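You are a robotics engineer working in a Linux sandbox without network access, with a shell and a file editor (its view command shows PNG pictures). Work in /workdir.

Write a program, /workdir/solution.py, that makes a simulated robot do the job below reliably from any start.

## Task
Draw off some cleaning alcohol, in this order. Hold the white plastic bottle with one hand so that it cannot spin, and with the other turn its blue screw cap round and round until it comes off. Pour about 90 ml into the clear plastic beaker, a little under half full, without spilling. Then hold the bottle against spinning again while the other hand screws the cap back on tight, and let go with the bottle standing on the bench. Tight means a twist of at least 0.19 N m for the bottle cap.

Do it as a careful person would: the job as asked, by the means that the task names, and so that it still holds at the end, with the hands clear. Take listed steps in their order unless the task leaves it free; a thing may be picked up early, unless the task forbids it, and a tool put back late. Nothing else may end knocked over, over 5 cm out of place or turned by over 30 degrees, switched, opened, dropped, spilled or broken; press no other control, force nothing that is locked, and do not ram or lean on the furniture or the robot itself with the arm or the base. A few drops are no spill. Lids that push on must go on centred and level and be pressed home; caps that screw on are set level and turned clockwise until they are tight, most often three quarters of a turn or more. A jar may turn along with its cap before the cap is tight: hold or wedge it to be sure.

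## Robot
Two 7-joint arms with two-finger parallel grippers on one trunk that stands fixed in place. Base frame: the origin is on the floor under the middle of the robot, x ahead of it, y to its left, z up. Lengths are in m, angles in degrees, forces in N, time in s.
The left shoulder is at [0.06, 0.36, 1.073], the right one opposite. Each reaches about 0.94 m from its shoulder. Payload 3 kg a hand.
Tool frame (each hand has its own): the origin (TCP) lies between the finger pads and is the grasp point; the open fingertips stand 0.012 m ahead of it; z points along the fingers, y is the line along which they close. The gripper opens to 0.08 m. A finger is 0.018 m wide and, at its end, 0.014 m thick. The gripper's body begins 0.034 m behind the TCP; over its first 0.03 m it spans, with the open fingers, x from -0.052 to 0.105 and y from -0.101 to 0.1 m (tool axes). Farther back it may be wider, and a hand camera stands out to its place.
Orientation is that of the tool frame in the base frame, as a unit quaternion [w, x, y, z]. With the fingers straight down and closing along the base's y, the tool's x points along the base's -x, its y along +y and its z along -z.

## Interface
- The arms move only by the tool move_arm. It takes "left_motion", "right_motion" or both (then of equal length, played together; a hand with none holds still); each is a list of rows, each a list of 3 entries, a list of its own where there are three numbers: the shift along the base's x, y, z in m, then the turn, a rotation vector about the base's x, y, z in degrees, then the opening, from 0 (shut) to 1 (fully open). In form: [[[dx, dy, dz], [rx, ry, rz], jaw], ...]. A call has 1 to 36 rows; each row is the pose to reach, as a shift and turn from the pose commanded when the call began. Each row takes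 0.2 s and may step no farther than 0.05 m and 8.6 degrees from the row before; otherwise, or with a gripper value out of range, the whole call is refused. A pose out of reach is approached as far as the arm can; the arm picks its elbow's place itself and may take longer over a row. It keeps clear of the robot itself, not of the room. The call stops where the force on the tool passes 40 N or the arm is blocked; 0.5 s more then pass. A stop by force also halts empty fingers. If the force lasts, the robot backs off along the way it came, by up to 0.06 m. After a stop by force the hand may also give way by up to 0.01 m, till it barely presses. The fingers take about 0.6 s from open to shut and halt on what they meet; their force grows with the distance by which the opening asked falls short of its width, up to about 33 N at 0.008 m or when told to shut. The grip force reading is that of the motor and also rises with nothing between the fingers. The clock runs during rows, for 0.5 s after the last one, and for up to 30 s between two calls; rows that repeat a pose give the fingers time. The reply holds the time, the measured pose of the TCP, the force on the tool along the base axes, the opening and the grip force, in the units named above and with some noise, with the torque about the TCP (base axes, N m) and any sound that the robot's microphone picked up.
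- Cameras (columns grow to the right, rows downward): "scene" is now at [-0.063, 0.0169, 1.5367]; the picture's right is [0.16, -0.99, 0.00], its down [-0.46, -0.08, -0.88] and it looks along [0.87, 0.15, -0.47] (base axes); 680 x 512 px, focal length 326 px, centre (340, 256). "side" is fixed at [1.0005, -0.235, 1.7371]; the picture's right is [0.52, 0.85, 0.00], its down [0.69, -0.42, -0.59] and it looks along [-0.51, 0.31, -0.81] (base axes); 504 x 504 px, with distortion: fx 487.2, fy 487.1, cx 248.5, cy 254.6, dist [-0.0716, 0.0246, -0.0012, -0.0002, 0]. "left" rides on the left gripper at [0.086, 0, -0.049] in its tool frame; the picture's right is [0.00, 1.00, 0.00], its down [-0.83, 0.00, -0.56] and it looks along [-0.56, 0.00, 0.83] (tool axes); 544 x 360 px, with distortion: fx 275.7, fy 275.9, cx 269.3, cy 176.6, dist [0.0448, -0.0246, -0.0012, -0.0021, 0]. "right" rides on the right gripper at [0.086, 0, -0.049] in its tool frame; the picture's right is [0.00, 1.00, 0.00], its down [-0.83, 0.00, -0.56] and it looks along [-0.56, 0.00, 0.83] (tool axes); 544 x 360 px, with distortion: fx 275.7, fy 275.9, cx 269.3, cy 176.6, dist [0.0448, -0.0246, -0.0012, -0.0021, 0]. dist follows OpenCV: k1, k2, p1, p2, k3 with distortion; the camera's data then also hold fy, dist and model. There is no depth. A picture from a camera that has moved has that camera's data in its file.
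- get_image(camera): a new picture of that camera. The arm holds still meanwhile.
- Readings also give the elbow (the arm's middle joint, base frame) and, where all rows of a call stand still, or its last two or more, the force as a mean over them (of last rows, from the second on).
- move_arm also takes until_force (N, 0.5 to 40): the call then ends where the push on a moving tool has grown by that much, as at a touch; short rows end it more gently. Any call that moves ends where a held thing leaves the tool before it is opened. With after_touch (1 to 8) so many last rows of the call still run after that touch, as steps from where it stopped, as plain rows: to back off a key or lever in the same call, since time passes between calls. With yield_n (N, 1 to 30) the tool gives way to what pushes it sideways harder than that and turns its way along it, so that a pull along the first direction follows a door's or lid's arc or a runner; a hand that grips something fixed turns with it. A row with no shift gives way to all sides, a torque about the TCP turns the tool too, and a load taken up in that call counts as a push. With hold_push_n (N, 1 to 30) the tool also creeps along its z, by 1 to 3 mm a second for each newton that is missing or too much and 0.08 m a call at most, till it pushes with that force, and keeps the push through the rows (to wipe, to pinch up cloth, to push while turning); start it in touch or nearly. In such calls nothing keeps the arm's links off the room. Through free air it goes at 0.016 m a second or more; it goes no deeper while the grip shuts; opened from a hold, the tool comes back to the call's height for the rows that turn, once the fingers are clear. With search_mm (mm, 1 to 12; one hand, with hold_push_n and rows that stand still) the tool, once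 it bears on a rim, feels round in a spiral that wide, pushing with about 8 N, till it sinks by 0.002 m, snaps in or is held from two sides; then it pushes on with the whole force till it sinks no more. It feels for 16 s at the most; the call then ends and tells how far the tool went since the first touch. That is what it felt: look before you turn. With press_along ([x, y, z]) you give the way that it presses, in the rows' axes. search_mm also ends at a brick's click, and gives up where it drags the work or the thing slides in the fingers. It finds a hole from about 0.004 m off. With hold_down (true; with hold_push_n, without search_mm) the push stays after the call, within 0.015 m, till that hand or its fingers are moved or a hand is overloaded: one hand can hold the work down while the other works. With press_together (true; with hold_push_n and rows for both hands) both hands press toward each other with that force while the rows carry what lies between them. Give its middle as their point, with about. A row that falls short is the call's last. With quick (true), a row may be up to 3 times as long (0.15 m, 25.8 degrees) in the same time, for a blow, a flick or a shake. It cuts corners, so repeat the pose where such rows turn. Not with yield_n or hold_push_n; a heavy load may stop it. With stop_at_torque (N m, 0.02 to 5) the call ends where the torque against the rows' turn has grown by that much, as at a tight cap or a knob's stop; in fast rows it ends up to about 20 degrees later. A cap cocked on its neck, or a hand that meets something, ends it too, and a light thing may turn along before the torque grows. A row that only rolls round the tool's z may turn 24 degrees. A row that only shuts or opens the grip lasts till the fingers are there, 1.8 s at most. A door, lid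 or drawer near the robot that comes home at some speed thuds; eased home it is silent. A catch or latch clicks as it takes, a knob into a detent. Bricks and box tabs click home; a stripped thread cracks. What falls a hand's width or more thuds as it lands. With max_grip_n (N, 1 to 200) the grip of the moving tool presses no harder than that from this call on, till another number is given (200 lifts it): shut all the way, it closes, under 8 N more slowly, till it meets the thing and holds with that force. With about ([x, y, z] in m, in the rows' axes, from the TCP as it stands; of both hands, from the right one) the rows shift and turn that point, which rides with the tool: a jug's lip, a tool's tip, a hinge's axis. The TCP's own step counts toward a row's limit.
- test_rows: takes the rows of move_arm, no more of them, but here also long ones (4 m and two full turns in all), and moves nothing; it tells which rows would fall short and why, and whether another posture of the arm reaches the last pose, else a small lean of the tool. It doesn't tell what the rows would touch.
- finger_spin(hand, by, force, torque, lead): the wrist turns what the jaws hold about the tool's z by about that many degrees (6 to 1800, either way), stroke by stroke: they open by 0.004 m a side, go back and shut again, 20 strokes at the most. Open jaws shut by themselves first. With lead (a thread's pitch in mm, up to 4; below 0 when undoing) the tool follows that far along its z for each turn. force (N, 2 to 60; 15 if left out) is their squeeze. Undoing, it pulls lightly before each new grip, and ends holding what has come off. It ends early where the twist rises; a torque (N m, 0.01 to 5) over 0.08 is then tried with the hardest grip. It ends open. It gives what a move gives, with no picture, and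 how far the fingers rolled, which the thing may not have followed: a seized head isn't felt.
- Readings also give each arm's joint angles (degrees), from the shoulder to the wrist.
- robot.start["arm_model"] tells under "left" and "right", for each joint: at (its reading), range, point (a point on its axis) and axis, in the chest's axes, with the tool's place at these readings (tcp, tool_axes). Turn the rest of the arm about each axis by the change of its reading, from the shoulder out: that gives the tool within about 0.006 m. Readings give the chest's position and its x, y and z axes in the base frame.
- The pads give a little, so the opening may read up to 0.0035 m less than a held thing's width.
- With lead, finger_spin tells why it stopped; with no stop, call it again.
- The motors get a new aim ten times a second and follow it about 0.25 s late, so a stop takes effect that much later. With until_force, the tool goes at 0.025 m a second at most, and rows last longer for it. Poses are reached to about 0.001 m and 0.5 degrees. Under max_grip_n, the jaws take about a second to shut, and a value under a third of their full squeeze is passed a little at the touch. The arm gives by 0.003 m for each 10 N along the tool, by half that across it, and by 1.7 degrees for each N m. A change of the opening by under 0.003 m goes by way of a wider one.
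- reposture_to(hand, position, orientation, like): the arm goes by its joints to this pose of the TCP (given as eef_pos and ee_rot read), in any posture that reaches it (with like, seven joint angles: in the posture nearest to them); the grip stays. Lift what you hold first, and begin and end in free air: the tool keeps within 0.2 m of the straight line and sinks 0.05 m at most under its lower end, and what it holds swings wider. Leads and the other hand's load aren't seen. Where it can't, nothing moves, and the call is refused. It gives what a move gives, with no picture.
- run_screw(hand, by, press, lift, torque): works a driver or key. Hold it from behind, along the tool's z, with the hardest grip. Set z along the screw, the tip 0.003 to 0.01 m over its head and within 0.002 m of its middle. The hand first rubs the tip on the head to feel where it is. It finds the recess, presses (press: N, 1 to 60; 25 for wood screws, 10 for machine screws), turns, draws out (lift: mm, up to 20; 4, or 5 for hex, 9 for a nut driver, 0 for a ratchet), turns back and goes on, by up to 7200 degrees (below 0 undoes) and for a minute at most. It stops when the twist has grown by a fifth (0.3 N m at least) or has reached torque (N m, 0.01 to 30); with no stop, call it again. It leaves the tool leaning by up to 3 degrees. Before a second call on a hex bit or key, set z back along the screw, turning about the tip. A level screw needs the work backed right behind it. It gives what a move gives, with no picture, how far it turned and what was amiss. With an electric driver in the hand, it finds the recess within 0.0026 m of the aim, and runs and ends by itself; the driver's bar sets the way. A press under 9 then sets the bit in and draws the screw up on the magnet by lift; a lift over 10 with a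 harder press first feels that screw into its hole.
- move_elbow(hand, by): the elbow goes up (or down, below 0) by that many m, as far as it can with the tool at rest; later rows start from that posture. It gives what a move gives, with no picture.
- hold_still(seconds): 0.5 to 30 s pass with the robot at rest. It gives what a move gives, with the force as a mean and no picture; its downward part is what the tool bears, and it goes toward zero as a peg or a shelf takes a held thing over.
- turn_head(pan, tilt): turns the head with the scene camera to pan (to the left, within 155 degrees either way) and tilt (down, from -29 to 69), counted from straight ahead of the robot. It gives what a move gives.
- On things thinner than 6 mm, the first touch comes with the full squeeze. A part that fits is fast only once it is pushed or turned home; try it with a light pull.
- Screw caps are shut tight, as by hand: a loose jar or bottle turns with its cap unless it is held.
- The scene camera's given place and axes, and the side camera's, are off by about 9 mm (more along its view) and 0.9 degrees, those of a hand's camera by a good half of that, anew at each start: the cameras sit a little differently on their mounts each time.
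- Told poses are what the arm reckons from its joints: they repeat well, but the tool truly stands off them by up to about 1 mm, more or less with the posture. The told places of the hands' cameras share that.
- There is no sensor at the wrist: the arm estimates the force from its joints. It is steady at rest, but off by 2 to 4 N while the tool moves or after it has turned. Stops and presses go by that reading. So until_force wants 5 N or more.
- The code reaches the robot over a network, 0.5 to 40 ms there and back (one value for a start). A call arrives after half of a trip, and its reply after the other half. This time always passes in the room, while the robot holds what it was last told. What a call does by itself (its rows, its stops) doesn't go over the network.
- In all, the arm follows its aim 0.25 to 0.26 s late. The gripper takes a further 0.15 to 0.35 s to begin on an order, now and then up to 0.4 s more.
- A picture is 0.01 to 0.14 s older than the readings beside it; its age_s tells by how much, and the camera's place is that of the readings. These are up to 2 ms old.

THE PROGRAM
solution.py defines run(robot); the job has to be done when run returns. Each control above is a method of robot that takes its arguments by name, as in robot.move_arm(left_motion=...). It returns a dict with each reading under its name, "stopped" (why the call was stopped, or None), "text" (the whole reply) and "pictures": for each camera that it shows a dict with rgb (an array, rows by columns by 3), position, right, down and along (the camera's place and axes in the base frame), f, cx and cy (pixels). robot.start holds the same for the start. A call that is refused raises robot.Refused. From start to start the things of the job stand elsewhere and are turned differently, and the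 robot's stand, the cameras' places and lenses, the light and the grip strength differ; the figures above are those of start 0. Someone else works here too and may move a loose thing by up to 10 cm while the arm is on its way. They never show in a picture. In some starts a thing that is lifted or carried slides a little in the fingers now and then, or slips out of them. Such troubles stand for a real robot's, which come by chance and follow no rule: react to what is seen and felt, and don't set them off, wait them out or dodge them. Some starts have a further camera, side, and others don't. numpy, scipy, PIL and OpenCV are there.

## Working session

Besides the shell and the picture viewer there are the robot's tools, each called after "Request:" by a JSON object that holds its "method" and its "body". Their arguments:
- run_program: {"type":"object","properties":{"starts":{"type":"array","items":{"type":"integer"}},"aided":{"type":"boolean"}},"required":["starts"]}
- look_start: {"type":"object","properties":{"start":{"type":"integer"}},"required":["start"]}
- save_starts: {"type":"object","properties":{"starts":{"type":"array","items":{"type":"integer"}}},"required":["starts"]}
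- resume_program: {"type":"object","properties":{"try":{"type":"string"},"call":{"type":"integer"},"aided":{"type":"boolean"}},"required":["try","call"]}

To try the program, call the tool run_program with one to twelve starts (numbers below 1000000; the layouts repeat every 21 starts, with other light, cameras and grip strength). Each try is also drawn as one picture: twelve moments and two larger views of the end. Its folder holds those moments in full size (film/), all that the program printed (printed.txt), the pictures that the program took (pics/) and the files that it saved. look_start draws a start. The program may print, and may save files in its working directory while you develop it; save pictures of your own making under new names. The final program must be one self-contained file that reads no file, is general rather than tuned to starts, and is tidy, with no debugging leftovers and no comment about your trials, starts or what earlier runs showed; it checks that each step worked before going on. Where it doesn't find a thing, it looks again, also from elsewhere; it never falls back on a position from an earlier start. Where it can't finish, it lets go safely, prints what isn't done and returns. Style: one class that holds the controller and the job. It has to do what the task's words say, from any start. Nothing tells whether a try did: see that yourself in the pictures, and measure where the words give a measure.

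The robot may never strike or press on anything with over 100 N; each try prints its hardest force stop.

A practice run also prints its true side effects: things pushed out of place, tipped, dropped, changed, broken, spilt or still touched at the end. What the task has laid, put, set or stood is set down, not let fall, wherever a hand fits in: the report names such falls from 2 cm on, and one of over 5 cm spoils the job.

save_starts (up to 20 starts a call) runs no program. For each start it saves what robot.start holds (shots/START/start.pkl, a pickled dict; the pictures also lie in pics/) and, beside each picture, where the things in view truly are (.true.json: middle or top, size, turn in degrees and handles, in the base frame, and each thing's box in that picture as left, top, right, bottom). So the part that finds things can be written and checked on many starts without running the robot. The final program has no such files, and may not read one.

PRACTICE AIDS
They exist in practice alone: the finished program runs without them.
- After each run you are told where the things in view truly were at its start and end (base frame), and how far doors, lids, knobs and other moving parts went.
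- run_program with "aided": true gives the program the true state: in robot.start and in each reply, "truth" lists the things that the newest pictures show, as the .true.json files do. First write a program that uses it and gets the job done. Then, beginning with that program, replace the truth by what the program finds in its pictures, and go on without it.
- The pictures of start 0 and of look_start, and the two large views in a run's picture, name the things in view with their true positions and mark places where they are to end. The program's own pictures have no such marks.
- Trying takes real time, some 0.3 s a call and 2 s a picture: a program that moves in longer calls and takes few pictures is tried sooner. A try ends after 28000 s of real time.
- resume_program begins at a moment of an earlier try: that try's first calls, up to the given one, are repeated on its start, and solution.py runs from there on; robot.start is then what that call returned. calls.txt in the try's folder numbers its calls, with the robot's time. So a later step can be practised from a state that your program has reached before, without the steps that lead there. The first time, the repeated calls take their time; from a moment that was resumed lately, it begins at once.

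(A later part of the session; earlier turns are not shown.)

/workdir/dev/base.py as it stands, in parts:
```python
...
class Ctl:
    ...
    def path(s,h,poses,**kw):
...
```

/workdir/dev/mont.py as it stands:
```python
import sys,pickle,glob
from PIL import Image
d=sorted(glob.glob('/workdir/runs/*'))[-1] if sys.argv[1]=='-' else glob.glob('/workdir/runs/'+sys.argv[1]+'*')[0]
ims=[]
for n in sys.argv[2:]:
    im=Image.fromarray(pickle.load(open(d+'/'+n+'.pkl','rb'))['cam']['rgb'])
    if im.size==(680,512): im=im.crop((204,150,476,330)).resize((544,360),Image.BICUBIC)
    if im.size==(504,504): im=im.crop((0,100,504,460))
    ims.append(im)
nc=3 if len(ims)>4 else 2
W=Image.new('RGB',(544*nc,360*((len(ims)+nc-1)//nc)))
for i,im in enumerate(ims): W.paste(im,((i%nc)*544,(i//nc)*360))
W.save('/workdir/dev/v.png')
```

Request:
{"method": "run_program", "body": {"starts": [0,1,2,3,4,6,7,8,11,12,16,29], "aided": true}}

```text
start 0: the program ran to its end; ended at 24 s after 25 calls; force stops 0; side effects: none; picture: runs/015_start0/film.png
truly, at the start (base frame, m): isopropanol bottle middle [0.61, 0.19, 0.976], turned 91.0 degrees; plastic beaker middle [0.827, -0.106, 0.942], turned -100.0 degrees; bottle cap middle [0.61, 0.19, 1.045], turned 91.0 degrees; parts scale tare button middle [0.662, -0.305, 0.921], slid to -0.0 (shut 0.0, open 0.002)
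truly, at the end (base frame, m): isopropanol bottle middle [0.61, 0.19, 0.976], turned 91.0 degrees; plastic beaker middle [0.827, -0.106, 0.942], turned -100.0 degrees; bottle cap middle [0.61, 0.19, 1.045], turned 91.0 degrees; parts scale tare button middle [0.662, -0.305, 0.921], slid to -0.0 (shut 0.0, open 0.002); parts scale middle [0.748, -0.25, 0.911], turned -90.0 degrees; pliers middle [0.873, 0.095, 0.91], turned -60.0 degrees; left rework bench drawer middle [0.746, 0.129, 0.778], slid to 0.0 (shut 0.0, open 0.415); safety goggles middle [0.948, 0.35, 0.939], turned -70.0 degrees; brass spacer middle [0.771, -0.45, 0.906], turned 15.0 degrees
truly, parts that move: parts scale tare button slides from 0 (shut) to 2 (open) mm: -0 at the start, -0 to -0 on the way, -0 at the end; left rework bench drawer slides from 0 (shut) to 415 (open) mm: 0 at the start, 0 to 0 on the way, 0 at the end

start 1: the program ran to its end; ended at 24 s after 25 calls; force stops 0; side effects: none; picture: runs/015_start1/film.png
truly, at the start (base frame, m): isopropanol bottle middle [0.637, 0.166, 0.976], turned 14.0 degrees; plastic beaker middle [0.913, -0.151, 0.942], turned 69.0 degrees; bottle cap middle [0.637, 0.166, 1.045], turned 14.0 degrees; parts scale tare button middle [0.662, -0.255, 0.921], slid to -0.0 (shut 0.0, open 0.002)
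truly, at the end (base frame, m): isopropanol bottle middle [0.637, 0.166, 0.976], turned 14.0 degrees; plastic beaker middle [0.913, -0.151, 0.942], turned 69.0 degrees; bottle cap middle [0.637, 0.166, 1.045], turned 14.0 degrees; parts scale tare button middle [0.662, -0.255, 0.921], slid to -0.0 (shut 0.0, open 0.002); parts scale middle [0.748, -0.2, 0.911], turned -90.0 degrees; brass spacer middle [0.771, -0.4, 0.906], turned 15.0 degrees; left rework bench drawer middle [0.746, 0.179, 0.778], slid to 0.0 (shut 0.0, open 0.415); brass spacer middle [0.737, -0.465, 0.906], turned 62.0 degrees; brass spacer middle [0.822, -0.432, 0.906], turned 109.0 degrees; safety goggles middle [0.948, 0.4, 0.939], turned -70.0 degrees
truly, parts that move: parts scale tare button slides from 0 (shut) to 2 (open) mm: -0 at the start, -0 to -0 on the way, -0 at the end; left rework bench drawer slides from 0 (shut) to 415 (open) mm: 0 at the start, 0 to 0 on the way, 0 at the end

start 2: the program ran to its end; ended at 25 s after 25 calls; force stops 0; side effects: none; picture: runs/015_start2/film.png
truly, at the start (base frame, m): isopropanol bottle middle [0.73, 0.112, 0.976], turned 101.0 degrees; plastic beaker middle [0.879, -0.091, 0.942], turned 96.0 degrees; bottle cap middle [0.73, 0.112, 1.045], turned 101.0 degrees; parts scale tare button middle [0.662, -0.355, 0.921], slid to -0.0 (shut 0.0, open 0.002); parts scale middle [0.748, -0.3, 0.911], turned -90.0 degrees
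truly, at the end (base frame, m): isopropanol bottle middle [0.73, 0.112, 0.976], turned 101.0 degrees; plastic beaker middle [0.879, -0.091, 0.942], turned 96.0 degrees; bottle cap middle [0.73, 0.112, 1.045], turned 101.0 degrees; parts scale middle [0.748, -0.3, 0.911], turned -90.0 degrees; parts scale tare button middle [0.662, -0.355, 0.921], slid to -0.0 (shut 0.0, open 0.002); safety goggles middle [0.948, 0.3, 0.939], turned -70.0 degrees; left rework bench drawer middle [0.746, 0.079, 0.778], slid to 0.0 (shut 0.0, open 0.415); brass spacer middle [0.771, -0.5, 0.906], turned 15.0 degrees
truly, parts that move: parts scale tare button slides from 0 (shut) to 2 (open) mm: -0 at the start, -0 to -0 on the way, -0 at the end; left rework bench drawer slides from 0 (shut) to 415 (open) mm: 0 at the start, 0 to 0 on the way, 0 at the end

start 3: the program ran to its end; ended at 25 s after 25 calls; force stops 0; side effects: none; picture: runs/015_start3/film.png
truly, at the start (base frame, m): isopropanol bottle middle [0.799, 0.237, 0.976], turned -3.0 degrees; plastic beaker middle [0.909, -0.097, 0.942], turned 120.0 degrees; parts scale tare button middle [0.712, -0.305, 0.921], slid to -0.0 (shut 0.0, open 0.002); bottle cap middle [0.799, 0.237, 1.045], turned -3.0 degrees; parts scale middle [0.798, -0.25, 0.911], turned -90.0 degrees
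truly, at the end (base frame, m): isopropanol bottle middle [0.799, 0.237, 0.976], turned -3.0 degrees; plastic beaker middle [0.909, -0.097, 0.942], turned 120.0 degrees; bottle cap middle [0.799, 0.237, 1.045], turned -3.0 degrees; parts scale tare button middle [0.712, -0.305, 0.921], slid to -0.0 (shut 0.0, open 0.002); parts scale middle [0.798, -0.25, 0.911], turned -90.0 degrees; left rework bench drawer middle [0.796, 0.129, 0.778], slid to 0.0 (shut 0.0, open 0.415); pliers middle [0.979, 0.095, 0.91], turned -60.0 degrees; brass spacer middle [0.821, -0.45, 0.906], turned 15.0 degrees; safety goggles middle [0.998, 0.35, 0.939], turned -70.0 degrees
truly, parts that move: parts scale tare button slides from 0 (shut) to 2 (open) mm: -0 at the start, -0 to -0 on the way, -0 at the end; left rework bench drawer slides from 0 (shut) to 415 (open) mm: 0 at the start, 0 to 0 on the way, 0 at the end

start 4: the program ran to its end; ended at 24 s after 25 calls; force stops 0; side effects: none; picture: runs/015_start4/film.png
truly, at the start (base frame, m): isopropanol bottle middle [0.764, 0.064, 0.976], turned -169.0 degrees; plastic beaker middle [0.957, 0.177, 0.942], turned 97.0 degrees; bottle cap middle [0.764, 0.064, 1.045], turned -169.0 degrees
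truly, at the end (base frame, m): isopropanol bottle middle [0.764, 0.064, 0.976], turned -169.0 degrees; plastic beaker middle [0.957, 0.177, 0.942], turned 97.0 degrees; bottle cap middle [0.764, 0.064, 1.045], turned -169.0 degrees; parts scale tare button middle [0.712, -0.255, 0.921], slid to -0.0 (shut 0.0, open 0.002); parts scale middle [0.798, -0.2, 0.911], turned -90.0 degrees; brass spacer middle [0.821, -0.4, 0.906], turned 15.0 degrees; left rework bench drawer middle [0.796, 0.179, 0.778], slid to 0.0 (shut 0.0, open 0.415); brass spacer middle [0.787, -0.465, 0.906], turned 62.0 degrees; brass spacer middle [0.872, -0.432, 0.906], turned 109.0 degrees
truly, parts that move: parts scale tare button slides from 0 (shut) to 2 (open) mm: -0 at the start, -0 to -0 on the way, -0 at the end; left rework bench drawer slides from 0 (shut) to 415 (open) mm: 0 at the start, 0 to 0 on the way, 0 at the end

start 6: the program ran to its end; ended at 25 s after 25 calls; force stops 0; side effects: none; picture: runs/015_start6/film.png
truly, at the start (base frame, m): isopropanol bottle middle [0.669, 0.125, 0.976], turned 94.0 degrees; plastic beaker middle [0.765, 0.079, 0.942], turned -109.0 degrees; bottle cap middle [0.669, 0.125, 1.045], turned 94.0 degrees; parts scale tare button middle [0.712, -0.355, 0.921], slid to -0.0 (shut 0.0, open 0.002); parts scale middle [0.798, -0.3, 0.911], turned -90.0 degrees
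truly, at the end (base frame, m): isopropanol bottle middle [0.669, 0.125, 0.976], turned 94.0 degrees; plastic beaker middle [0.765, 0.079, 0.942], turned -109.0 degrees; bottle cap middle [0.669, 0.125, 1.045], turned 94.0 degrees; parts scale tare button middle [0.712, -0.355, 0.921], slid to -0.0 (shut 0.0, open 0.002); parts scale middle [0.798, -0.3, 0.911], turned -90.0 degrees; left rework bench drawer middle [0.796, 0.079, 0.778], slid to 0.0 (shut 0.0, open 0.415); safety goggles middle [0.998, 0.3, 0.939], turned -70.0 degrees
truly, parts that move: parts scale tare button slides from 0 (shut) to 2 (open) mm: -0 at the start, -0 to -0 on the way, -0 at the end; left rework bench drawer slides from 0 (shut) to 415 (open) mm: 0 at the start, 0 to 0 on the way, 0 at the end

start 7: the program ran to its end; ended at 24 s after 25 calls; force stops 0; side effects: none; picture: runs/015_start7/film.png
truly, at the start (base frame, m): isopropanol bottle middle [0.793, -0.026, 0.976], turned -122.0 degrees; plastic beaker middle [0.639, -0.139, 0.942], turned -97.0 degrees; bottle cap middle [0.793, -0.026, 1.045], turned -122.0 degrees; parts scale tare button middle [0.712, -0.355, 0.921], slid to -0.0 (shut 0.0, open 0.002); parts scale middle [0.798, -0.3, 0.911], turned -90.0 degrees
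truly, at the end (base frame, m): isopropanol bottle middle [0.793, -0.026, 0.976], turned -122.0 degrees; plastic beaker middle [0.639, -0.139, 0.942], turned -97.0 degrees; bottle cap middle [0.793, -0.026, 1.045], turned -122.0 degrees; parts scale tare button middle [0.712, -0.355, 0.921], slid to -0.0 (shut 0.0, open 0.002); parts scale middle [0.798, -0.3, 0.911], turned -90.0 degrees; pliers middle [0.948, 0.045, 0.91], turned -60.0 degrees; left rework bench drawer middle [0.796, 0.079, 0.778], slid to 0.0 (shut 0.0, open 0.415); safety goggles middle [0.998, 0.3, 0.939], turned -70.0 degrees
truly, parts that move: parts scale tare button slides from 0 (shut) to 2 (open) mm: -0 at the start, -0 to -0 on the way, -0 at the end; left rework bench drawer slides from 0 (shut) to 415 (open) mm: 0 at the start, 0 to 0 on the way, 0 at the end

start 8: the program ran to its end; ended at 25 s after 25 calls; force stops 0; side effects: none; picture: runs/015_start8/film.png
truly, at the start (base frame, m): isopropanol bottle middle [0.855, 0.182, 0.976], turned 58.0 degrees; plastic beaker middle [0.726, 0.107, 0.942], turned -161.0 degrees; bottle cap middle [0.855, 0.182, 1.045], turned 58.0 degrees
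truly, at the end (base frame, m): isopropanol bottle middle [0.855, 0.182, 0.976], turned 58.0 degrees; plastic beaker middle [0.726, 0.107, 0.942], turned -161.0 degrees; bottle cap middle [0.855, 0.182, 1.045], turned 58.0 degrees; parts scale tare button middle [0.712, -0.305, 0.921], slid to -0.0 (shut 0.0, open 0.002); parts scale middle [0.798, -0.25, 0.911], turned -90.0 degrees; left rework bench drawer middle [0.796, 0.129, 0.778], slid to 0.0 (shut 0.0, open 0.415); brass spacer middle [0.821, -0.45, 0.906], turned 15.0 degrees; safety goggles middle [0.998, 0.35, 0.939], turned -70.0 degrees
truly, parts that move: parts scale tare button slides from 0 (shut) to 2 (open) mm: -0 at the start, -0 to -0 on the way, -0 at the end; left rework bench drawer slides from 0 (shut) to 415 (open) mm: 0 at the start, 0 to 0 on the way, 0 at the end

start 11: the program ran to its end; ended at 24 s after 25 calls; force stops 0; side effects: none; picture: runs/015_start11/film.png
truly, at the start (base frame, m): isopropanol bottle middle [0.859, -0.056, 0.976], turned 147.0 degrees; plastic beaker middle [0.734, 0.038, 0.942], turned 136.0 degrees; parts scale tare button middle [0.662, -0.255, 0.921], slid to -0.0 (shut 0.0, open 0.002); parts scale middle [0.748, -0.2, 0.911], turned -90.0 degrees; bottle cap middle [0.859, -0.056, 1.045], turned 147.0 degrees
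truly, at the end (base frame, m): isopropanol bottle middle [0.859, -0.056, 0.976], turned 147.0 degrees; plastic beaker middle [0.734, 0.038, 0.942], turned 136.0 degrees; parts scale tare button middle [0.662, -0.255, 0.921], slid to -0.0 (shut 0.0, open 0.002); parts scale middle [0.748, -0.2, 0.911], turned -90.0 degrees; bottle cap middle [0.859, -0.056, 1.045], turned 147.0 degrees; brass spacer middle [0.771, -0.4, 0.906], turned 15.0 degrees; left rework bench drawer middle [0.746, 0.179, 0.778], slid to 0.0 (shut 0.0, open 0.415); pliers middle [0.95, 0.145, 0.91], turned -60.0 degrees; brass spacer middle [0.737, -0.465, 0.906], turned 62.0 degrees; brass spacer middle [0.822, -0.432, 0.906], turned 109.0 degrees; safety goggles middle [0.948, 0.4, 0.939], turned -70.0 degrees
truly, parts that move: parts scale tare button slides from 0 (shut) to 2 (open) mm: -0 at the start, -0 to -0 on the way, -0 at the end; left rework bench drawer slides from 0 (shut) to 415 (open) mm: 0 at the start, 0 to 0 on the way, 0 at the end

start 12: the program ran to its end; ended at 26 s after 25 calls; force stops 0; side effects: none; picture: runs/015_start12/film.png
truly, at the start (base frame, m): isopropanol bottle middle [0.657, 0.022, 0.976], turned -172.0 degrees; plastic beaker middle [0.634, -0.181, 0.942], turned -112.0 degrees; bottle cap middle [0.657, 0.022, 1.045], turned -172.0 degrees; parts scale tare button middle [0.712, -0.305, 0.921], slid to -0.0 (shut 0.0, open 0.002); parts scale middle [0.798, -0.25, 0.911], turned -90.0 degrees; brass spacer middle [0.821, -0.45, 0.906], turned 15.0 degrees
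truly, at the end (base frame, m): isopropanol bottle middle [0.657, 0.022, 0.976], turned -172.0 degrees; plastic beaker middle [0.634, -0.181, 0.942], turned -112.0 degrees; bottle cap middle [0.657, 0.022, 1.045], turned -172.0 degrees; parts scale tare button middle [0.712, -0.305, 0.921], slid to -0.0 (shut 0.0, open 0.002); parts scale middle [0.798, -0.25, 0.911], turned -90.0 degrees; pliers middle [0.878, 0.095, 0.91], turned -60.0 degrees; left rework bench drawer middle [0.796, 0.129, 0.778], slid to 0.0 (shut 0.0, open 0.415); brass spacer middle [0.821, -0.45, 0.906], turned 15.0 degrees; safety goggles middle [0.998, 0.35, 0.939], turned -70.0 degrees
truly, parts that move: parts scale tare button slides from 0 (shut) to 2 (open) mm: -0 at the start, -0 to -0 on the way, -0 at the end; left rework bench drawer slides from 0 (shut) to 415 (open) mm: 0 at the start, 0 to 0 on the way, 0 at the end

start 16: the program ran to its end; ended at 25 s after 25 calls; force stops 0; side effects: none; picture: runs/015_start16/film.png
truly, at the start (base frame, m): isopropanol bottle middle [0.776, -0.051, 0.976], turned -49.0 degrees; plastic beaker middle [0.955, -0.205, 0.942], turned -179.0 degrees; parts scale tare button middle [0.662, -0.305, 0.921], slid to -0.0 (shut 0.0, open 0.002); bottle cap middle [0.776, -0.051, 1.045], turned -49.0 degrees; parts scale middle [0.748, -0.25, 0.911], turned -90.0 degrees; brass spacer middle [0.771, -0.45, 0.906], turned 15.0 degrees; brass spacer middle [0.737, -0.515, 0.906], turned 62.0 degrees
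truly, at the end (base frame, m): isopropanol bottle middle [0.776, -0.051, 0.976], turned -49.0 degrees; plastic beaker middle [0.955, -0.205, 0.942], turned -179.0 degrees; bottle cap middle [0.776, -0.051, 1.045], turned -49.0 degrees; parts scale tare button middle [0.662, -0.305, 0.921], slid to -0.0 (shut 0.0, open 0.002); parts scale middle [0.748, -0.25, 0.911], turned -90.0 degrees; left rework bench drawer middle [0.746, 0.129, 0.778], slid to 0.0 (shut 0.0, open 0.415); brass spacer middle [0.771, -0.45, 0.906], turned 15.0 degrees; safety goggles middle [0.948, 0.35, 0.939], turned -70.0 degrees; brass spacer middle [0.737, -0.515, 0.906], turned 62.0 degrees
truly, parts that move: parts scale tare button slides from 0 (shut) to 2 (open) mm: -0 at the start, -0 to -0 on the way, -0 at the end; left rework bench drawer slides from 0 (shut) to 415 (open) mm: 0 at the start, 0 to 0 on the way, 0 at the end

start 29: the program ran to its end; ended at 26 s after 25 calls; force stops 0; side effects: none; picture: runs/015_start29/film.png
truly, at the start (base frame, m): isopropanol bottle middle [0.855, 0.182, 0.976], turned 58.0 degrees; plastic beaker middle [0.726, 0.107, 0.942], turned -161.0 degrees; parts scale tare button middle [0.712, -0.305, 0.921], slid to -0.0 (shut 0.0, open 0.002); parts scale middle [0.798, -0.25, 0.911], turned -90.0 degrees
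truly, at the end (base frame, m): isopropanol bottle middle [0.855, 0.182, 0.976], turned 58.0 degrees; plastic beaker middle [0.726, 0.107, 0.942], turned -161.0 degrees; bottle cap middle [0.855, 0.182, 1.045], turned 58.0 degrees; parts scale tare button middle [0.712, -0.305, 0.921], slid to -0.0 (shut 0.0, open 0.002); parts scale middle [0.798, -0.25, 0.911], turned -90.0 degrees; left rework bench drawer middle [0.796, 0.129, 0.778], slid to 0.0 (shut 0.0, open 0.415); brass spacer middle [0.821, -0.45, 0.906], turned 15.0 degrees; safety goggles middle [0.998, 0.35, 0.939], turned -70.0 degrees
truly, parts that move: parts scale tare button slides from 0 (shut) to 2 (open) mm: -0 at the start, -0 to -0 on the way, -0 at the end; left rework bench drawer slides from 0 (shut) to 415 (open) mm: 0 at the start, 0 to 0 on the way, 0 at the end
```

```bash
cd /workdir; python dev/mont.py 015_start3 l0 l1 l2 l3 l4 r0 r1 r2 r3
```

```text
(no output)
```

View /workdir/dev/v.png

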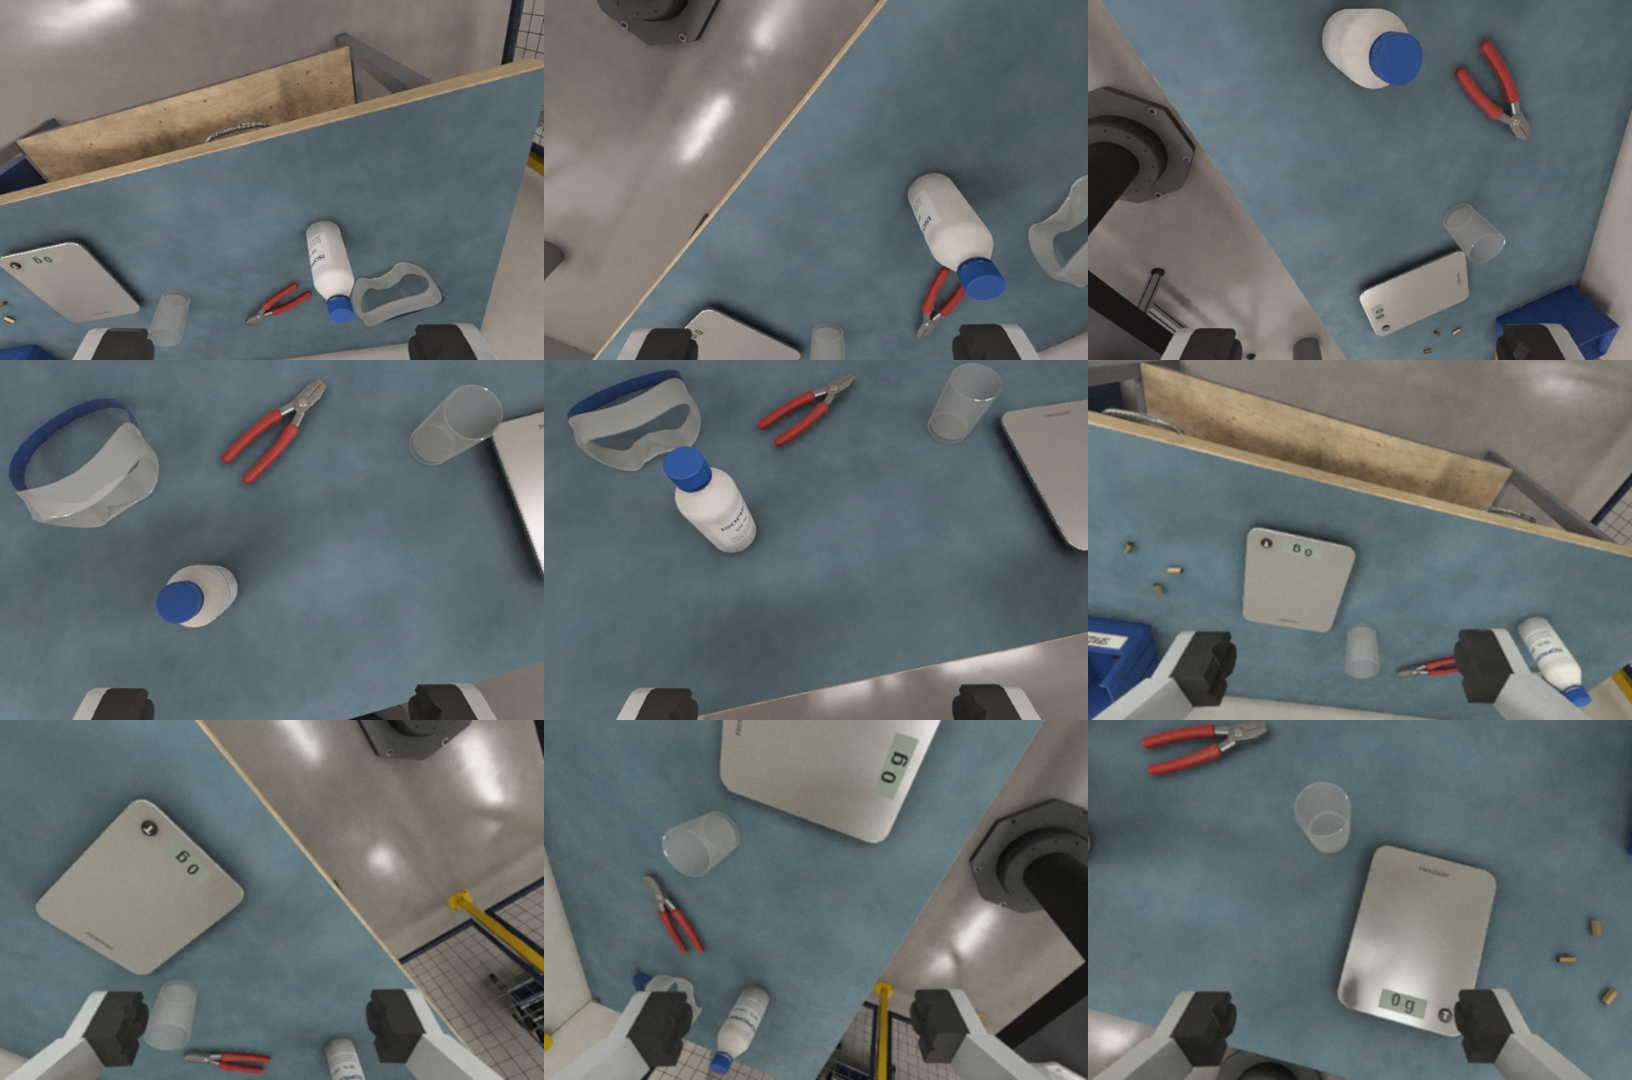

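```bash
mkdir -p /workdir/src; cd /workdir; cat > src/a_head.py <<'E'
"""Draw off 90 ml of cleaning alcohol: uncap the bottle, pour into the beaker, cap it again."""
from itertools import combinations, product
from types import SimpleNamespace

import cv2
import numpy as np
from scipy import ndimage, optimize
from scipy.spatial.transform import Rotation

SIDE = {"left": 1, "right": -1}
OTHER = {"left": "right", "right": "left"}
UP = np.array([0.0, 0.0, 1.0])
E
cat > src/b_geom.py <<'E'


# ---------------------------------------------------------------- geometry

def unit(v):
    return v / np.maximum(np.linalg.norm(v, axis=-1, keepdims=True), 1e-9)


def aim(bearing, pitch, roll=0.0):
    """Tool axes with the fingers at this bearing and pitch (down); at roll 0 the camera is on top."""
    angles = np.stack(np.broadcast_arrays(bearing, 90.0 + np.asarray(pitch), 180.0 + np.asarray(roll)), -1)
    return Rotation.from_euler("ZYZ", angles, degrees=True).as_matrix()


def turn_between(start, end):
    """Rotation vector (radians, base axes) that takes one set of axes to another."""
    return Rotation.from_matrix(end @ np.swapaxes(start, -1, -2)).as_rotvec()


def lattice(*axes):
    return np.stack(np.meshgrid(*axes, indexing="ij"), -1)
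E
cat > src/c_vision.py <<'E'


# ---------------------------------------------------------------- pictures

def project(view, points):
    """Pixel columns and rows of points in the base frame; far outside for those out of sight."""
    local = ((points - view.position) @ view.axes.T).astype(np.float32)
    depth = np.maximum(local[..., 2], 1e-3)
    x, y = local[..., 0] / depth, local[..., 1] / depth
    r2 = x * x + y * y
    k1, k2, p1, p2 = view.dist[:4].tolist()
    gain = 1 + r2 * (k1 + r2 * k2)
    (fx, _, cx), (_, fy, cy), _ = view.lens.tolist()
    u = fx * (x * gain + 2 * p1 * x * y + p2 * (r2 + 2 * x * x)) + cx
    v = fy * (y * gain + 2 * p2 * x * y + p1 * (r2 + 2 * y * y)) + cy
    return np.where(r2 < 2.0, u, -99), np.where(r2 < 2.0, v, -99)


def sample(view, image, points):
    """The image's values at points in the base frame, NaN where it doesn't show them."""
    u, v = project(view, points)
    pad = -u.size % 1024
    maps = [np.pad(m.ravel(), (0, pad)).reshape(-1, 1024) for m in (u, v)]
    return cv2.remap(image, *maps, cv2.INTER_LINEAR, borderValue=np.nan).ravel()[:u.size].reshape(u.shape)


def blur(image, sigma):
    return cv2.GaussianBlur(image, (0, 0), sigma)


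def make_view(hand, picture):
    lens = np.array([[picture["f"], 0, picture["cx"]], [0, picture.get("fy", picture["f"]), picture["cy"]], [0, 0, 1]])
    told = np.array(picture["position"]), np.array([picture["right"], picture["down"], picture["along"]])
    return SimpleNamespace(hand=hand, lens=lens, dist=np.array(picture.get("dist", np.zeros(5))), told=told,
                           position=told[0], axes=told[1], log=np.log(blur(picture["rgb"].astype(np.float32), 0.7) + 6))


def remount(view, mount):
    """Corrects the camera's told place by a shift and a turn in its own axes."""
    position, axes = view.told
    view.position = position + mount[:3] @ axes
    view.axes = Rotation.from_rotvec(mount[3:]).as_matrix() @ axes


def add_colours(view, mat):
    """Colour measures that are 0 on the bench's mat and about 1 on grey, blue and white things."""
    red, green, blue = np.moveaxis(view.log - mat, -1, 0)
    view.grey = np.clip((red - blue) / 0.45, -1.5, 1.5)
    view.blue = np.clip((blue - green) / 0.45, -0.4, 1.0)
    view.light = (red + green) / 2
    view.white = np.clip(view.grey, 0, 1) / 2 + np.clip(view.light, -0.3, 1.0) / 2
    view.mat = (np.abs(blur(view.grey, 1.0)) < 0.27) & (np.abs(blur(view.blue, 1.0)) < 0.25)


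def mat_texture(view, plane):
    """The mat's fine mottling as seen from straight above, and where it was seen."""
    seen = cv2.erode(view.mat.astype(np.float32), np.ones((7, 7)))
    seen = np.nan_to_num(sample(view, seen, plane))
    light = np.nan_to_num(sample(view, view.light, plane)) * seen
    fine, coarse = (blur(light, s) / (blur(seen, s) + 1e-4) for s in (1.2, 4.0))
    return np.clip(fine - coarse, -0.02, 0.02) * seen, seen


def match_patches(first, second, reach):
    """Pairs of cells at which two top views of the mat show the same patch."""
    (a, seen_a), (b, seen_b), half = first, second, 20
    shared = cv2.blur(seen_a * seen_b, (2 * half + 1, 2 * half + 1))
    edge = half + reach
    for i, j in product(range(edge, a.shape[0] - edge, 25), range(edge, a.shape[1] - edge, 25)):
        if shared[i, j] < 0.85:
            continue
        fit = cv2.matchTemplate(b[i - edge:i + edge + 1, j - edge:j + edge + 1],
                                a[i - half:i + half + 1, j - half:j + half + 1], cv2.TM_CCOEFF_NORMED)
        k, m = np.unravel_index(fit.argmax(), fit.shape)
        if fit[k, m] > 0.5 and 0 < min(k, m) and max(k, m) < 2 * reach:
            dk, dm = ((t[0] - t[2]) / (2 * (t[0] - 2 * t[1] + t[2]) - 1e-9) for t in (fit[k - 1:k + 2, m], fit[k, m - 1:m + 2]))
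            yield (i, j), (i + k + dk - reach, j + m + dm - reach)


def rough_bench_height(views):
    """The height of the plane on which the views agree best about where the mat is."""
    heights = np.arange(0.70, 1.05, 0.01)
    planes = lattice(np.arange(*AREA[0], 0.015), np.arange(*AREA[1], 0.015), heights)
    mats = [sample(view, view.mat.astype(np.float32), planes) for view in views]
    both = sum(np.nansum(a * b, (0, 1)) for a, b in combinations(mats, 2))
    either = sum(np.nansum(a + b - a * b, (0, 1)) for a, b in combinations(mats, 2))
    return heights[np.argmax(both / (either + 1))]


def calibrate(views):
    """Both hand cameras' mounts and the bench's height, from patches of the mat seen in two views."""
    cell, corner = 0.002, np.array([AREA[0][0], AREA[1][0]])
    unknown = np.r_[np.zeros(12), rough_bench_height(views)]
    spread = np.tile([0.01, 0.01, 0.015, 0.015, 0.015, 0.015], 2)

    def adopt(x):
        for view in views:
            remount(view, x[:6] if view.hand == "left" else x[6:12])

    def ray(view, cells):
        points = np.c_[corner + cell * cells, np.full(len(cells), unknown[12])]
        return (points - view.position) @ view.axes.T

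    def land(view, rays, height):
        way = rays @ view.axes
        return view.position[:2] + way[:, :2] * (height - view.position[2]) / way[:, 2:]

    def misfit(x):
        adopt(x)
        gaps = [land(a, ray_a, x[12]) - land(b, ray_b, x[12]) for a, ray_a, b, ray_b in pairs]
        return np.r_[np.concatenate(gaps).ravel() / 0.001, x[:12] / spread]

    for reach in (24, 8, 4):
        plane = lattice(np.arange(*AREA[0], cell), np.arange(*AREA[1], cell), [unknown[12]])[:, :, 0]
        tops = [mat_texture(view, plane) for view in views]
        pairs = []
        for (a, top_a), (b, top_b) in combinations(zip(views, tops), 2):
            cells = np.array(list(match_patches(top_a, top_b, reach)))
            if len(cells):
                pairs.append((a, ray(a, cells[:, 0]), b, ray(b, cells[:, 1])))
        if len(pairs) < len(views):
            return None
        for loss in ("soft_l1", "cauchy"):
            fit = optimize.least_squares(misfit, unknown, loss=loss, x_scale=0.01)
            unknown = fit.x
        adopt(unknown)
        DEBUG("calibrate", len(pairs), len(fit.fun) // 2, np.median(np.abs(fit.fun)).round(2), (unknown * 1000).round(1))
    return {"left": unknown[:6], "right": unknown[6:12]}, unknown[12]
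E
cat > dev/off.py <<'E'
import pickle,sys,glob,time,os
import numpy as np
np.set_printoptions(precision=3,suppress=True,linewidth=200)
VERB=[0]
def DEBUG(*a):
    if VERB[0]: print(*a)
AREA=((0.42,1.16),(-0.56,0.56))
for f in sorted(glob.glob('/workdir/src/[a-y]_*.py')): exec(compile(open(f).read(),f,'exec'))
def load(path):
    d=pickle.load(open(path,'rb')); v=make_view('left' if os.path.basename(path)[0]=='l' else 'right',d['cam']); v.rgb=d['cam']['rgb']
    v.truth={t['name']:t for t in d['o'].get('truth',[])}; return v
def survey(run,idx=range(5)):
    views=[load(f'{run}/{h}{i}.pkl') for h in 'lr' for i in idx]
    zone=lattice(np.arange(.65,.96,.01),np.arange(-.3,.31,.01),[0.9])
    for h in SIDE:
        s=np.array([[sample(v,v.log[...,k].copy(),zone).ravel() for k in range(3)] for v in views if v.hand==h])
        s=np.moveaxis(s,1,0).reshape(3,-1)
        mat=(np.nanmedian(s-s[1],1)+np.nanmedian(s[1])).astype(np.float32)
        for v in views:
            if v.hand==h: add_colours(v,mat)
    return views
E
cat > dev/t2.py <<'E'
exec(open('/workdir/dev/off.py').read())
VERB[0]=1
for run in sorted(glob.glob('runs/015_*')):
    views=survey(run); t=time.time()
    print(run,rough_bench_height(views), [round(float(np.median(v.grey[v.mat])),2) for v in views])
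    calibrate(views); print(round(time.time()-t,1))
E
python dev/t2.py
```

```text
runs/015_start0 0.9200000000000002 [-0.03, -0.02, -0.01, -0.0, -0.02, -0.05, -0.04, -0.03, -0.03, -0.04]
calibrate 45 1685 0.61 [ -3.9  -2.    0.2  -6.3  -0.7  -2.1   1.    1.1  12.3  -4.7  -1.2  -1.6 902.3]
calibrate 45 1808 0.57 [ -3.8  -2.    0.4  -6.3  -0.5  -2.1   0.8   1.2  12.5  -4.8  -1.6  -1.4 902.1]
calibrate 45 1749 0.53 [ -3.8  -2.2   0.3  -6.1  -0.6  -2.2   0.9   1.2  12.4  -4.9  -1.5  -1.5 902.2]
7.6
runs/015_start1 0.9100000000000001 [-0.03, -0.01, -0.01, 0.0, -0.01, -0.05, -0.03, -0.03, -0.02, -0.03]
calibrate 45 1792 0.51 [  9.    4.1   8.1  -3.1   3.6  13.6   0.6  -0.4  -4.    4.9  -5.7   6.2 901.9]
calibrate 45 1806 0.48 [  8.8   4.1   8.2  -3.1   3.2  13.2   0.8  -0.5  -3.9   5.2  -5.1   6.4 901.9]
calibrate 45 1782 0.46 [  8.7   4.1   8.1  -3.    3.1  13.3   0.9  -0.5  -3.9   5.2  -5.2   6.3 901.8]
4.9
runs/015_start11 0.9100000000000001 [-0.04, -0.03, -0.03, -0.01, -0.03, -0.06, -0.06, -0.05, -0.04, -0.06]
calibrate 45 989 0.55 [  3.5  -1.6  -1.4   1.6  -4.5  11.9   2.7  -2.9  -8.6  -1.3 -12.3   2.8 902.7]
calibrate 45 1030 0.48 [  3.6  -1.6  -1.5   1.6  -4.2  11.6   2.8  -3.   -8.6  -1.3 -12.3   2.7 902.6]
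calibrate 45 1045 0.51 [  3.4  -1.6  -1.5   1.6  -4.6  11.5   2.7  -2.8  -8.7  -1.5 -12.4   2.7 902.7]
3.3
runs/015_start12 0.9100000000000001 [-0.03, -0.03, -0.02, -0.0, -0.03, -0.05, -0.04, -0.04, -0.04, -0.05]
calibrate 45 1481 0.62 [  1.3   5.3  -6.3  -3.6  -1.6  -9.7   7.2   1.7  -2.3  -3.4   8.2  -3.6 900.6]
calibrate 45 1571 0.56 [  1.1   5.2  -6.3  -3.5  -2.   -9.5   7.1   1.8  -2.4  -3.5   8.   -3.6 900.7]
calibrate 45 1583 0.56 [  1.3   5.1  -6.4  -3.3  -1.6  -9.6   7.3   1.8  -2.4  -3.5   8.3  -3.4 900.7]
3.7
runs/015_start16 0.9200000000000002 [-0.02, -0.02, -0.01, 0.0, -0.01, -0.04, -0.03, -0.02, -0.02, -0.03]
calibrate 45 1172 0.63 [  0.3  -4.5  -7.8  -1.8  -4.5  -3.4  -5.6   0.6  -5.4  -3.    4.3   7.8 901.9]
calibrate 45 1326 0.6 [  0.4  -4.5  -7.8  -1.8  -4.3  -3.5  -5.4   0.7  -5.6  -3.2   4.6   7.9 901.9]
calibrate 45 1308 0.6 [  0.4  -4.4  -7.8  -1.9  -4.2  -3.4  -5.4   0.7  -5.5  -3.    4.7   8.  902. ]
3.9
runs/015_start2 0.9100000000000001 [-0.02, -0.02, -0.01, 0.0, -0.01, -0.03, -0.03, -0.02, -0.02, -0.03]
calibrate 45 1716 0.55 [ -0.6  -6.1  -2.8  -0.8  -3.3   8.4  -2.7   2.9  -4.6   5.4   0.6   6.8 902.2]
calibrate 45 1736 0.52 [ -0.7  -6.   -2.9  -0.8  -3.5   8.7  -2.6   2.6  -4.6   6.    1.    7.1 902.2]
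calibrate 45 1740 0.5 [ -0.6  -6.   -2.8  -1.   -3.2   8.5  -2.6   2.7  -4.5   5.8   0.9   7.  902.2]
4.1
runs/015_start29 0.9200000000000002 [-0.03, -0.02, -0.02, 0.0, -0.02, -0.05, -0.04, -0.03, -0.03, -0.04]
calibrate 45 1178 0.7 [  3.9   1.1  -5.2 -10.9   7.7   8.1   2.7  -3.2   3.6  -5.5  -5.9  -6.9 901.3]
calibrate 45 1221 0.63 [  4.    1.3  -5.2 -11.4   7.8   8.3   2.7  -3.3   3.5  -5.3  -6.1  -6.6 901.4]
calibrate 45 1112 0.64 [  4.    1.4  -5.4 -11.6   7.9   8.2   2.8  -3.3   3.5  -5.3  -5.8  -6.7 901.4]
3.5
runs/015_start3 0.9300000000000002 [-0.02, -0.01, -0.01, 0.01, -0.01, -0.04, -0.03, -0.02, -0.03, -0.03]
calibrate 45 1159 0.73 [ -3.6 -11.7  12.9  -3.3  -0.4  -8.3   2.7  -0.9  -0.6   5.4 -13.7   3.  901. ]
calibrate 45 1320 0.64 [ -3.8 -11.4  12.7  -3.9  -0.8  -7.7   2.5  -0.5  -0.7   4.7 -14.1   2.4 901. ]
calibrate 45 1291 0.64 [ -3.7 -11.3  12.7  -4.3  -0.6  -7.9   2.3  -0.6  -0.5   4.7 -14.6   3.  900.9]
3.9
runs/015_start4 0.9100000000000001 [-0.04, -0.03, -0.02, 0.0, -0.02, -0.05, -0.05, -0.04, -0.04, -0.05]
calibrate 45 1215 0.62 [ -0.4   0.8   1.   11.2  -2.2  -4.7  -0.6   2.6 -11.3  -6.3  -2.6   4.5 901.6]
calibrate 45 1230 0.56 [ -0.6   0.8   1.2  11.3  -2.5  -4.5  -0.5   2.9 -11.3  -6.6  -2.5   4.5 901.5]
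calibrate 45 1178 0.55 [ -0.5   0.7   1.2  11.5  -2.5  -4.7  -0.3   2.9 -11.3  -6.6  -2.2   4.3 901.5]
3.5
runs/015_start6 0.9000000000000001 [-0.02, -0.01, -0.0, 0.01, -0.02, -0.04, -0.03, -0.02, -0.02, -0.03]
calibrate 45 1690 0.65 [  5.    9.3   5.9   8.6  -0.4   8.    0.7   1.6  -0.3   4.4   0.   -3.5 901.8]
calibrate 45 1631 0.57 [  4.9   9.    5.9   9.3  -0.8   8.    0.9   1.6  -0.5   4.6   0.3  -3.2 901.9]
calibrate 45 1552 0.57 [  5.    9.    5.9   9.3  -0.6   7.7   1.2   1.5  -0.3   4.6   0.7  -3.3 901.9]
3.6
runs/015_start7 0.9100000000000001 [-0.02, -0.01, -0.01, -0.0, -0.02, -0.04, -0.03, -0.02, -0.02, -0.04]
calibrate 45 1150 0.68 [  1.5  -2.5  -8.3   9.2  -7.    2.8   4.7  -3.6   1.1   3.   -8.7  -0.6 900.3]
calibrate 45 1190 0.65 [  1.7  -2.7  -8.3   9.6  -6.8   3.2   4.8  -3.5   1.3   2.7  -8.5  -0.6 900.2]
calibrate 45 1210 0.67 [  1.8  -2.6  -8.1   9.5  -6.6   3.3   4.6  -3.4   1.5   2.7  -8.8  -0.7 900.2]
3.7
runs/015_start8 0.9000000000000001 [-0.03, -0.02, -0.02, -0.0, -0.03, -0.05, -0.04, -0.03, -0.03, -0.04]
calibrate 45 1614 0.52 [  2.8   3.8  -9.1  -0.4  12.   -1.1   2.5  -0.3  -3.5   3.7   1.    2.1 901.8]
calibrate 45 1576 0.47 [  2.8   3.8  -9.3  -0.4  12.1  -1.2   2.4  -0.2  -3.8   3.5   0.9   2.  902. ]
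calibrate 45 1534 0.48 [  2.7   3.8  -9.2  -0.4  11.8  -1.    2.4  -0.3  -3.5   3.8   0.9   2.  901.9]
3.6
```

```bash
cd /workdir; sed -i 's/for reach in (24, 8, 4):/for reach in (24, 6):/' src/c_vision.py
cat >> dev/off.py <<'E'
def cal(run):
    views=survey(run)
    if not os.path.exists(run+'/cal.pkl'): pickle.dump(calibrate(views),open(run+'/cal.pkl','wb'))
    m,z=pickle.load(open(run+'/cal.pkl','rb'))
    for v in views: remount(v,m[v.hand])
    return views,m,z
def show(ims,nc=3,name='v'):
    h=max(i.shape[0] for i in ims); w=max(i.shape[1] for i in ims)
    W=np.zeros((h*((len(ims)+nc-1)//nc),w*nc,3),np.uint8)
    for k,i in enumerate(ims):
        if i.ndim==2: i=np.repeat(i[...,None],3,2)
        W[(k//nc)*h:(k//nc)*h+i.shape[0],(k%nc)*w:(k%nc)*w+i.shape[1]]=np.clip(np.nan_to_num(i),0,255)
    cv2.imwrite(f'/workdir/dev/{name}.png',W[...,::-1])
E
cat > dev/t3.py <<'E'
exec(open('/workdir/dev/off.py').read())
views,m,z=cal('runs/015_start12')
ims=[]
for f,name,H in (('004_start12/l1','isopropanol bottle',0.16),('004_start12/l2','isopropanol bottle',0.16),('004_start12/l5','isopropanol bottle',0.16),('008_start12/p0','plastic beaker',0.16)):
    v=load('runs/'+f+'.pkl'); remount(v,m[v.hand])
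    c=np.array(v.truth[name]['centre']); c[2]=0.902; print(c,v.position)
    e1=unit((v.position-c)*[1,1,0]); e2=np.cross(UP,e1); rho=(v.position-c)@e1
    g=lattice(np.arange(H,-0.01,-0.0002),np.arange(-0.04,0.04,0.0002))
    r=g[...,1:]; P=c+g[...,:1]*UP+r*np.sqrt(1-np.minimum((r/rho)**2,1))*e2+r*r/rho*e1
    im=np.stack([np.nan_to_num(sample(v,v.rgb[...,k].astype(np.float32),P)) for k in range(3)],-1)*1.3
    im[::50,::4]=(255,0,0); im[::4,::50]=(255,0,0)
    ims.append(im)
show(ims,4)
E
python dev/t3.py
```

```text
[0.657 0.022 0.902] [0.601 0.17  1.05 ]
[0.657 0.022 0.902] [0.619 0.124 1.049]
[0.656 0.022 0.902] [0.636 0.076 1.049]
[ 0.634 -0.181  0.902] [ 0.527 -0.328  0.973]
```

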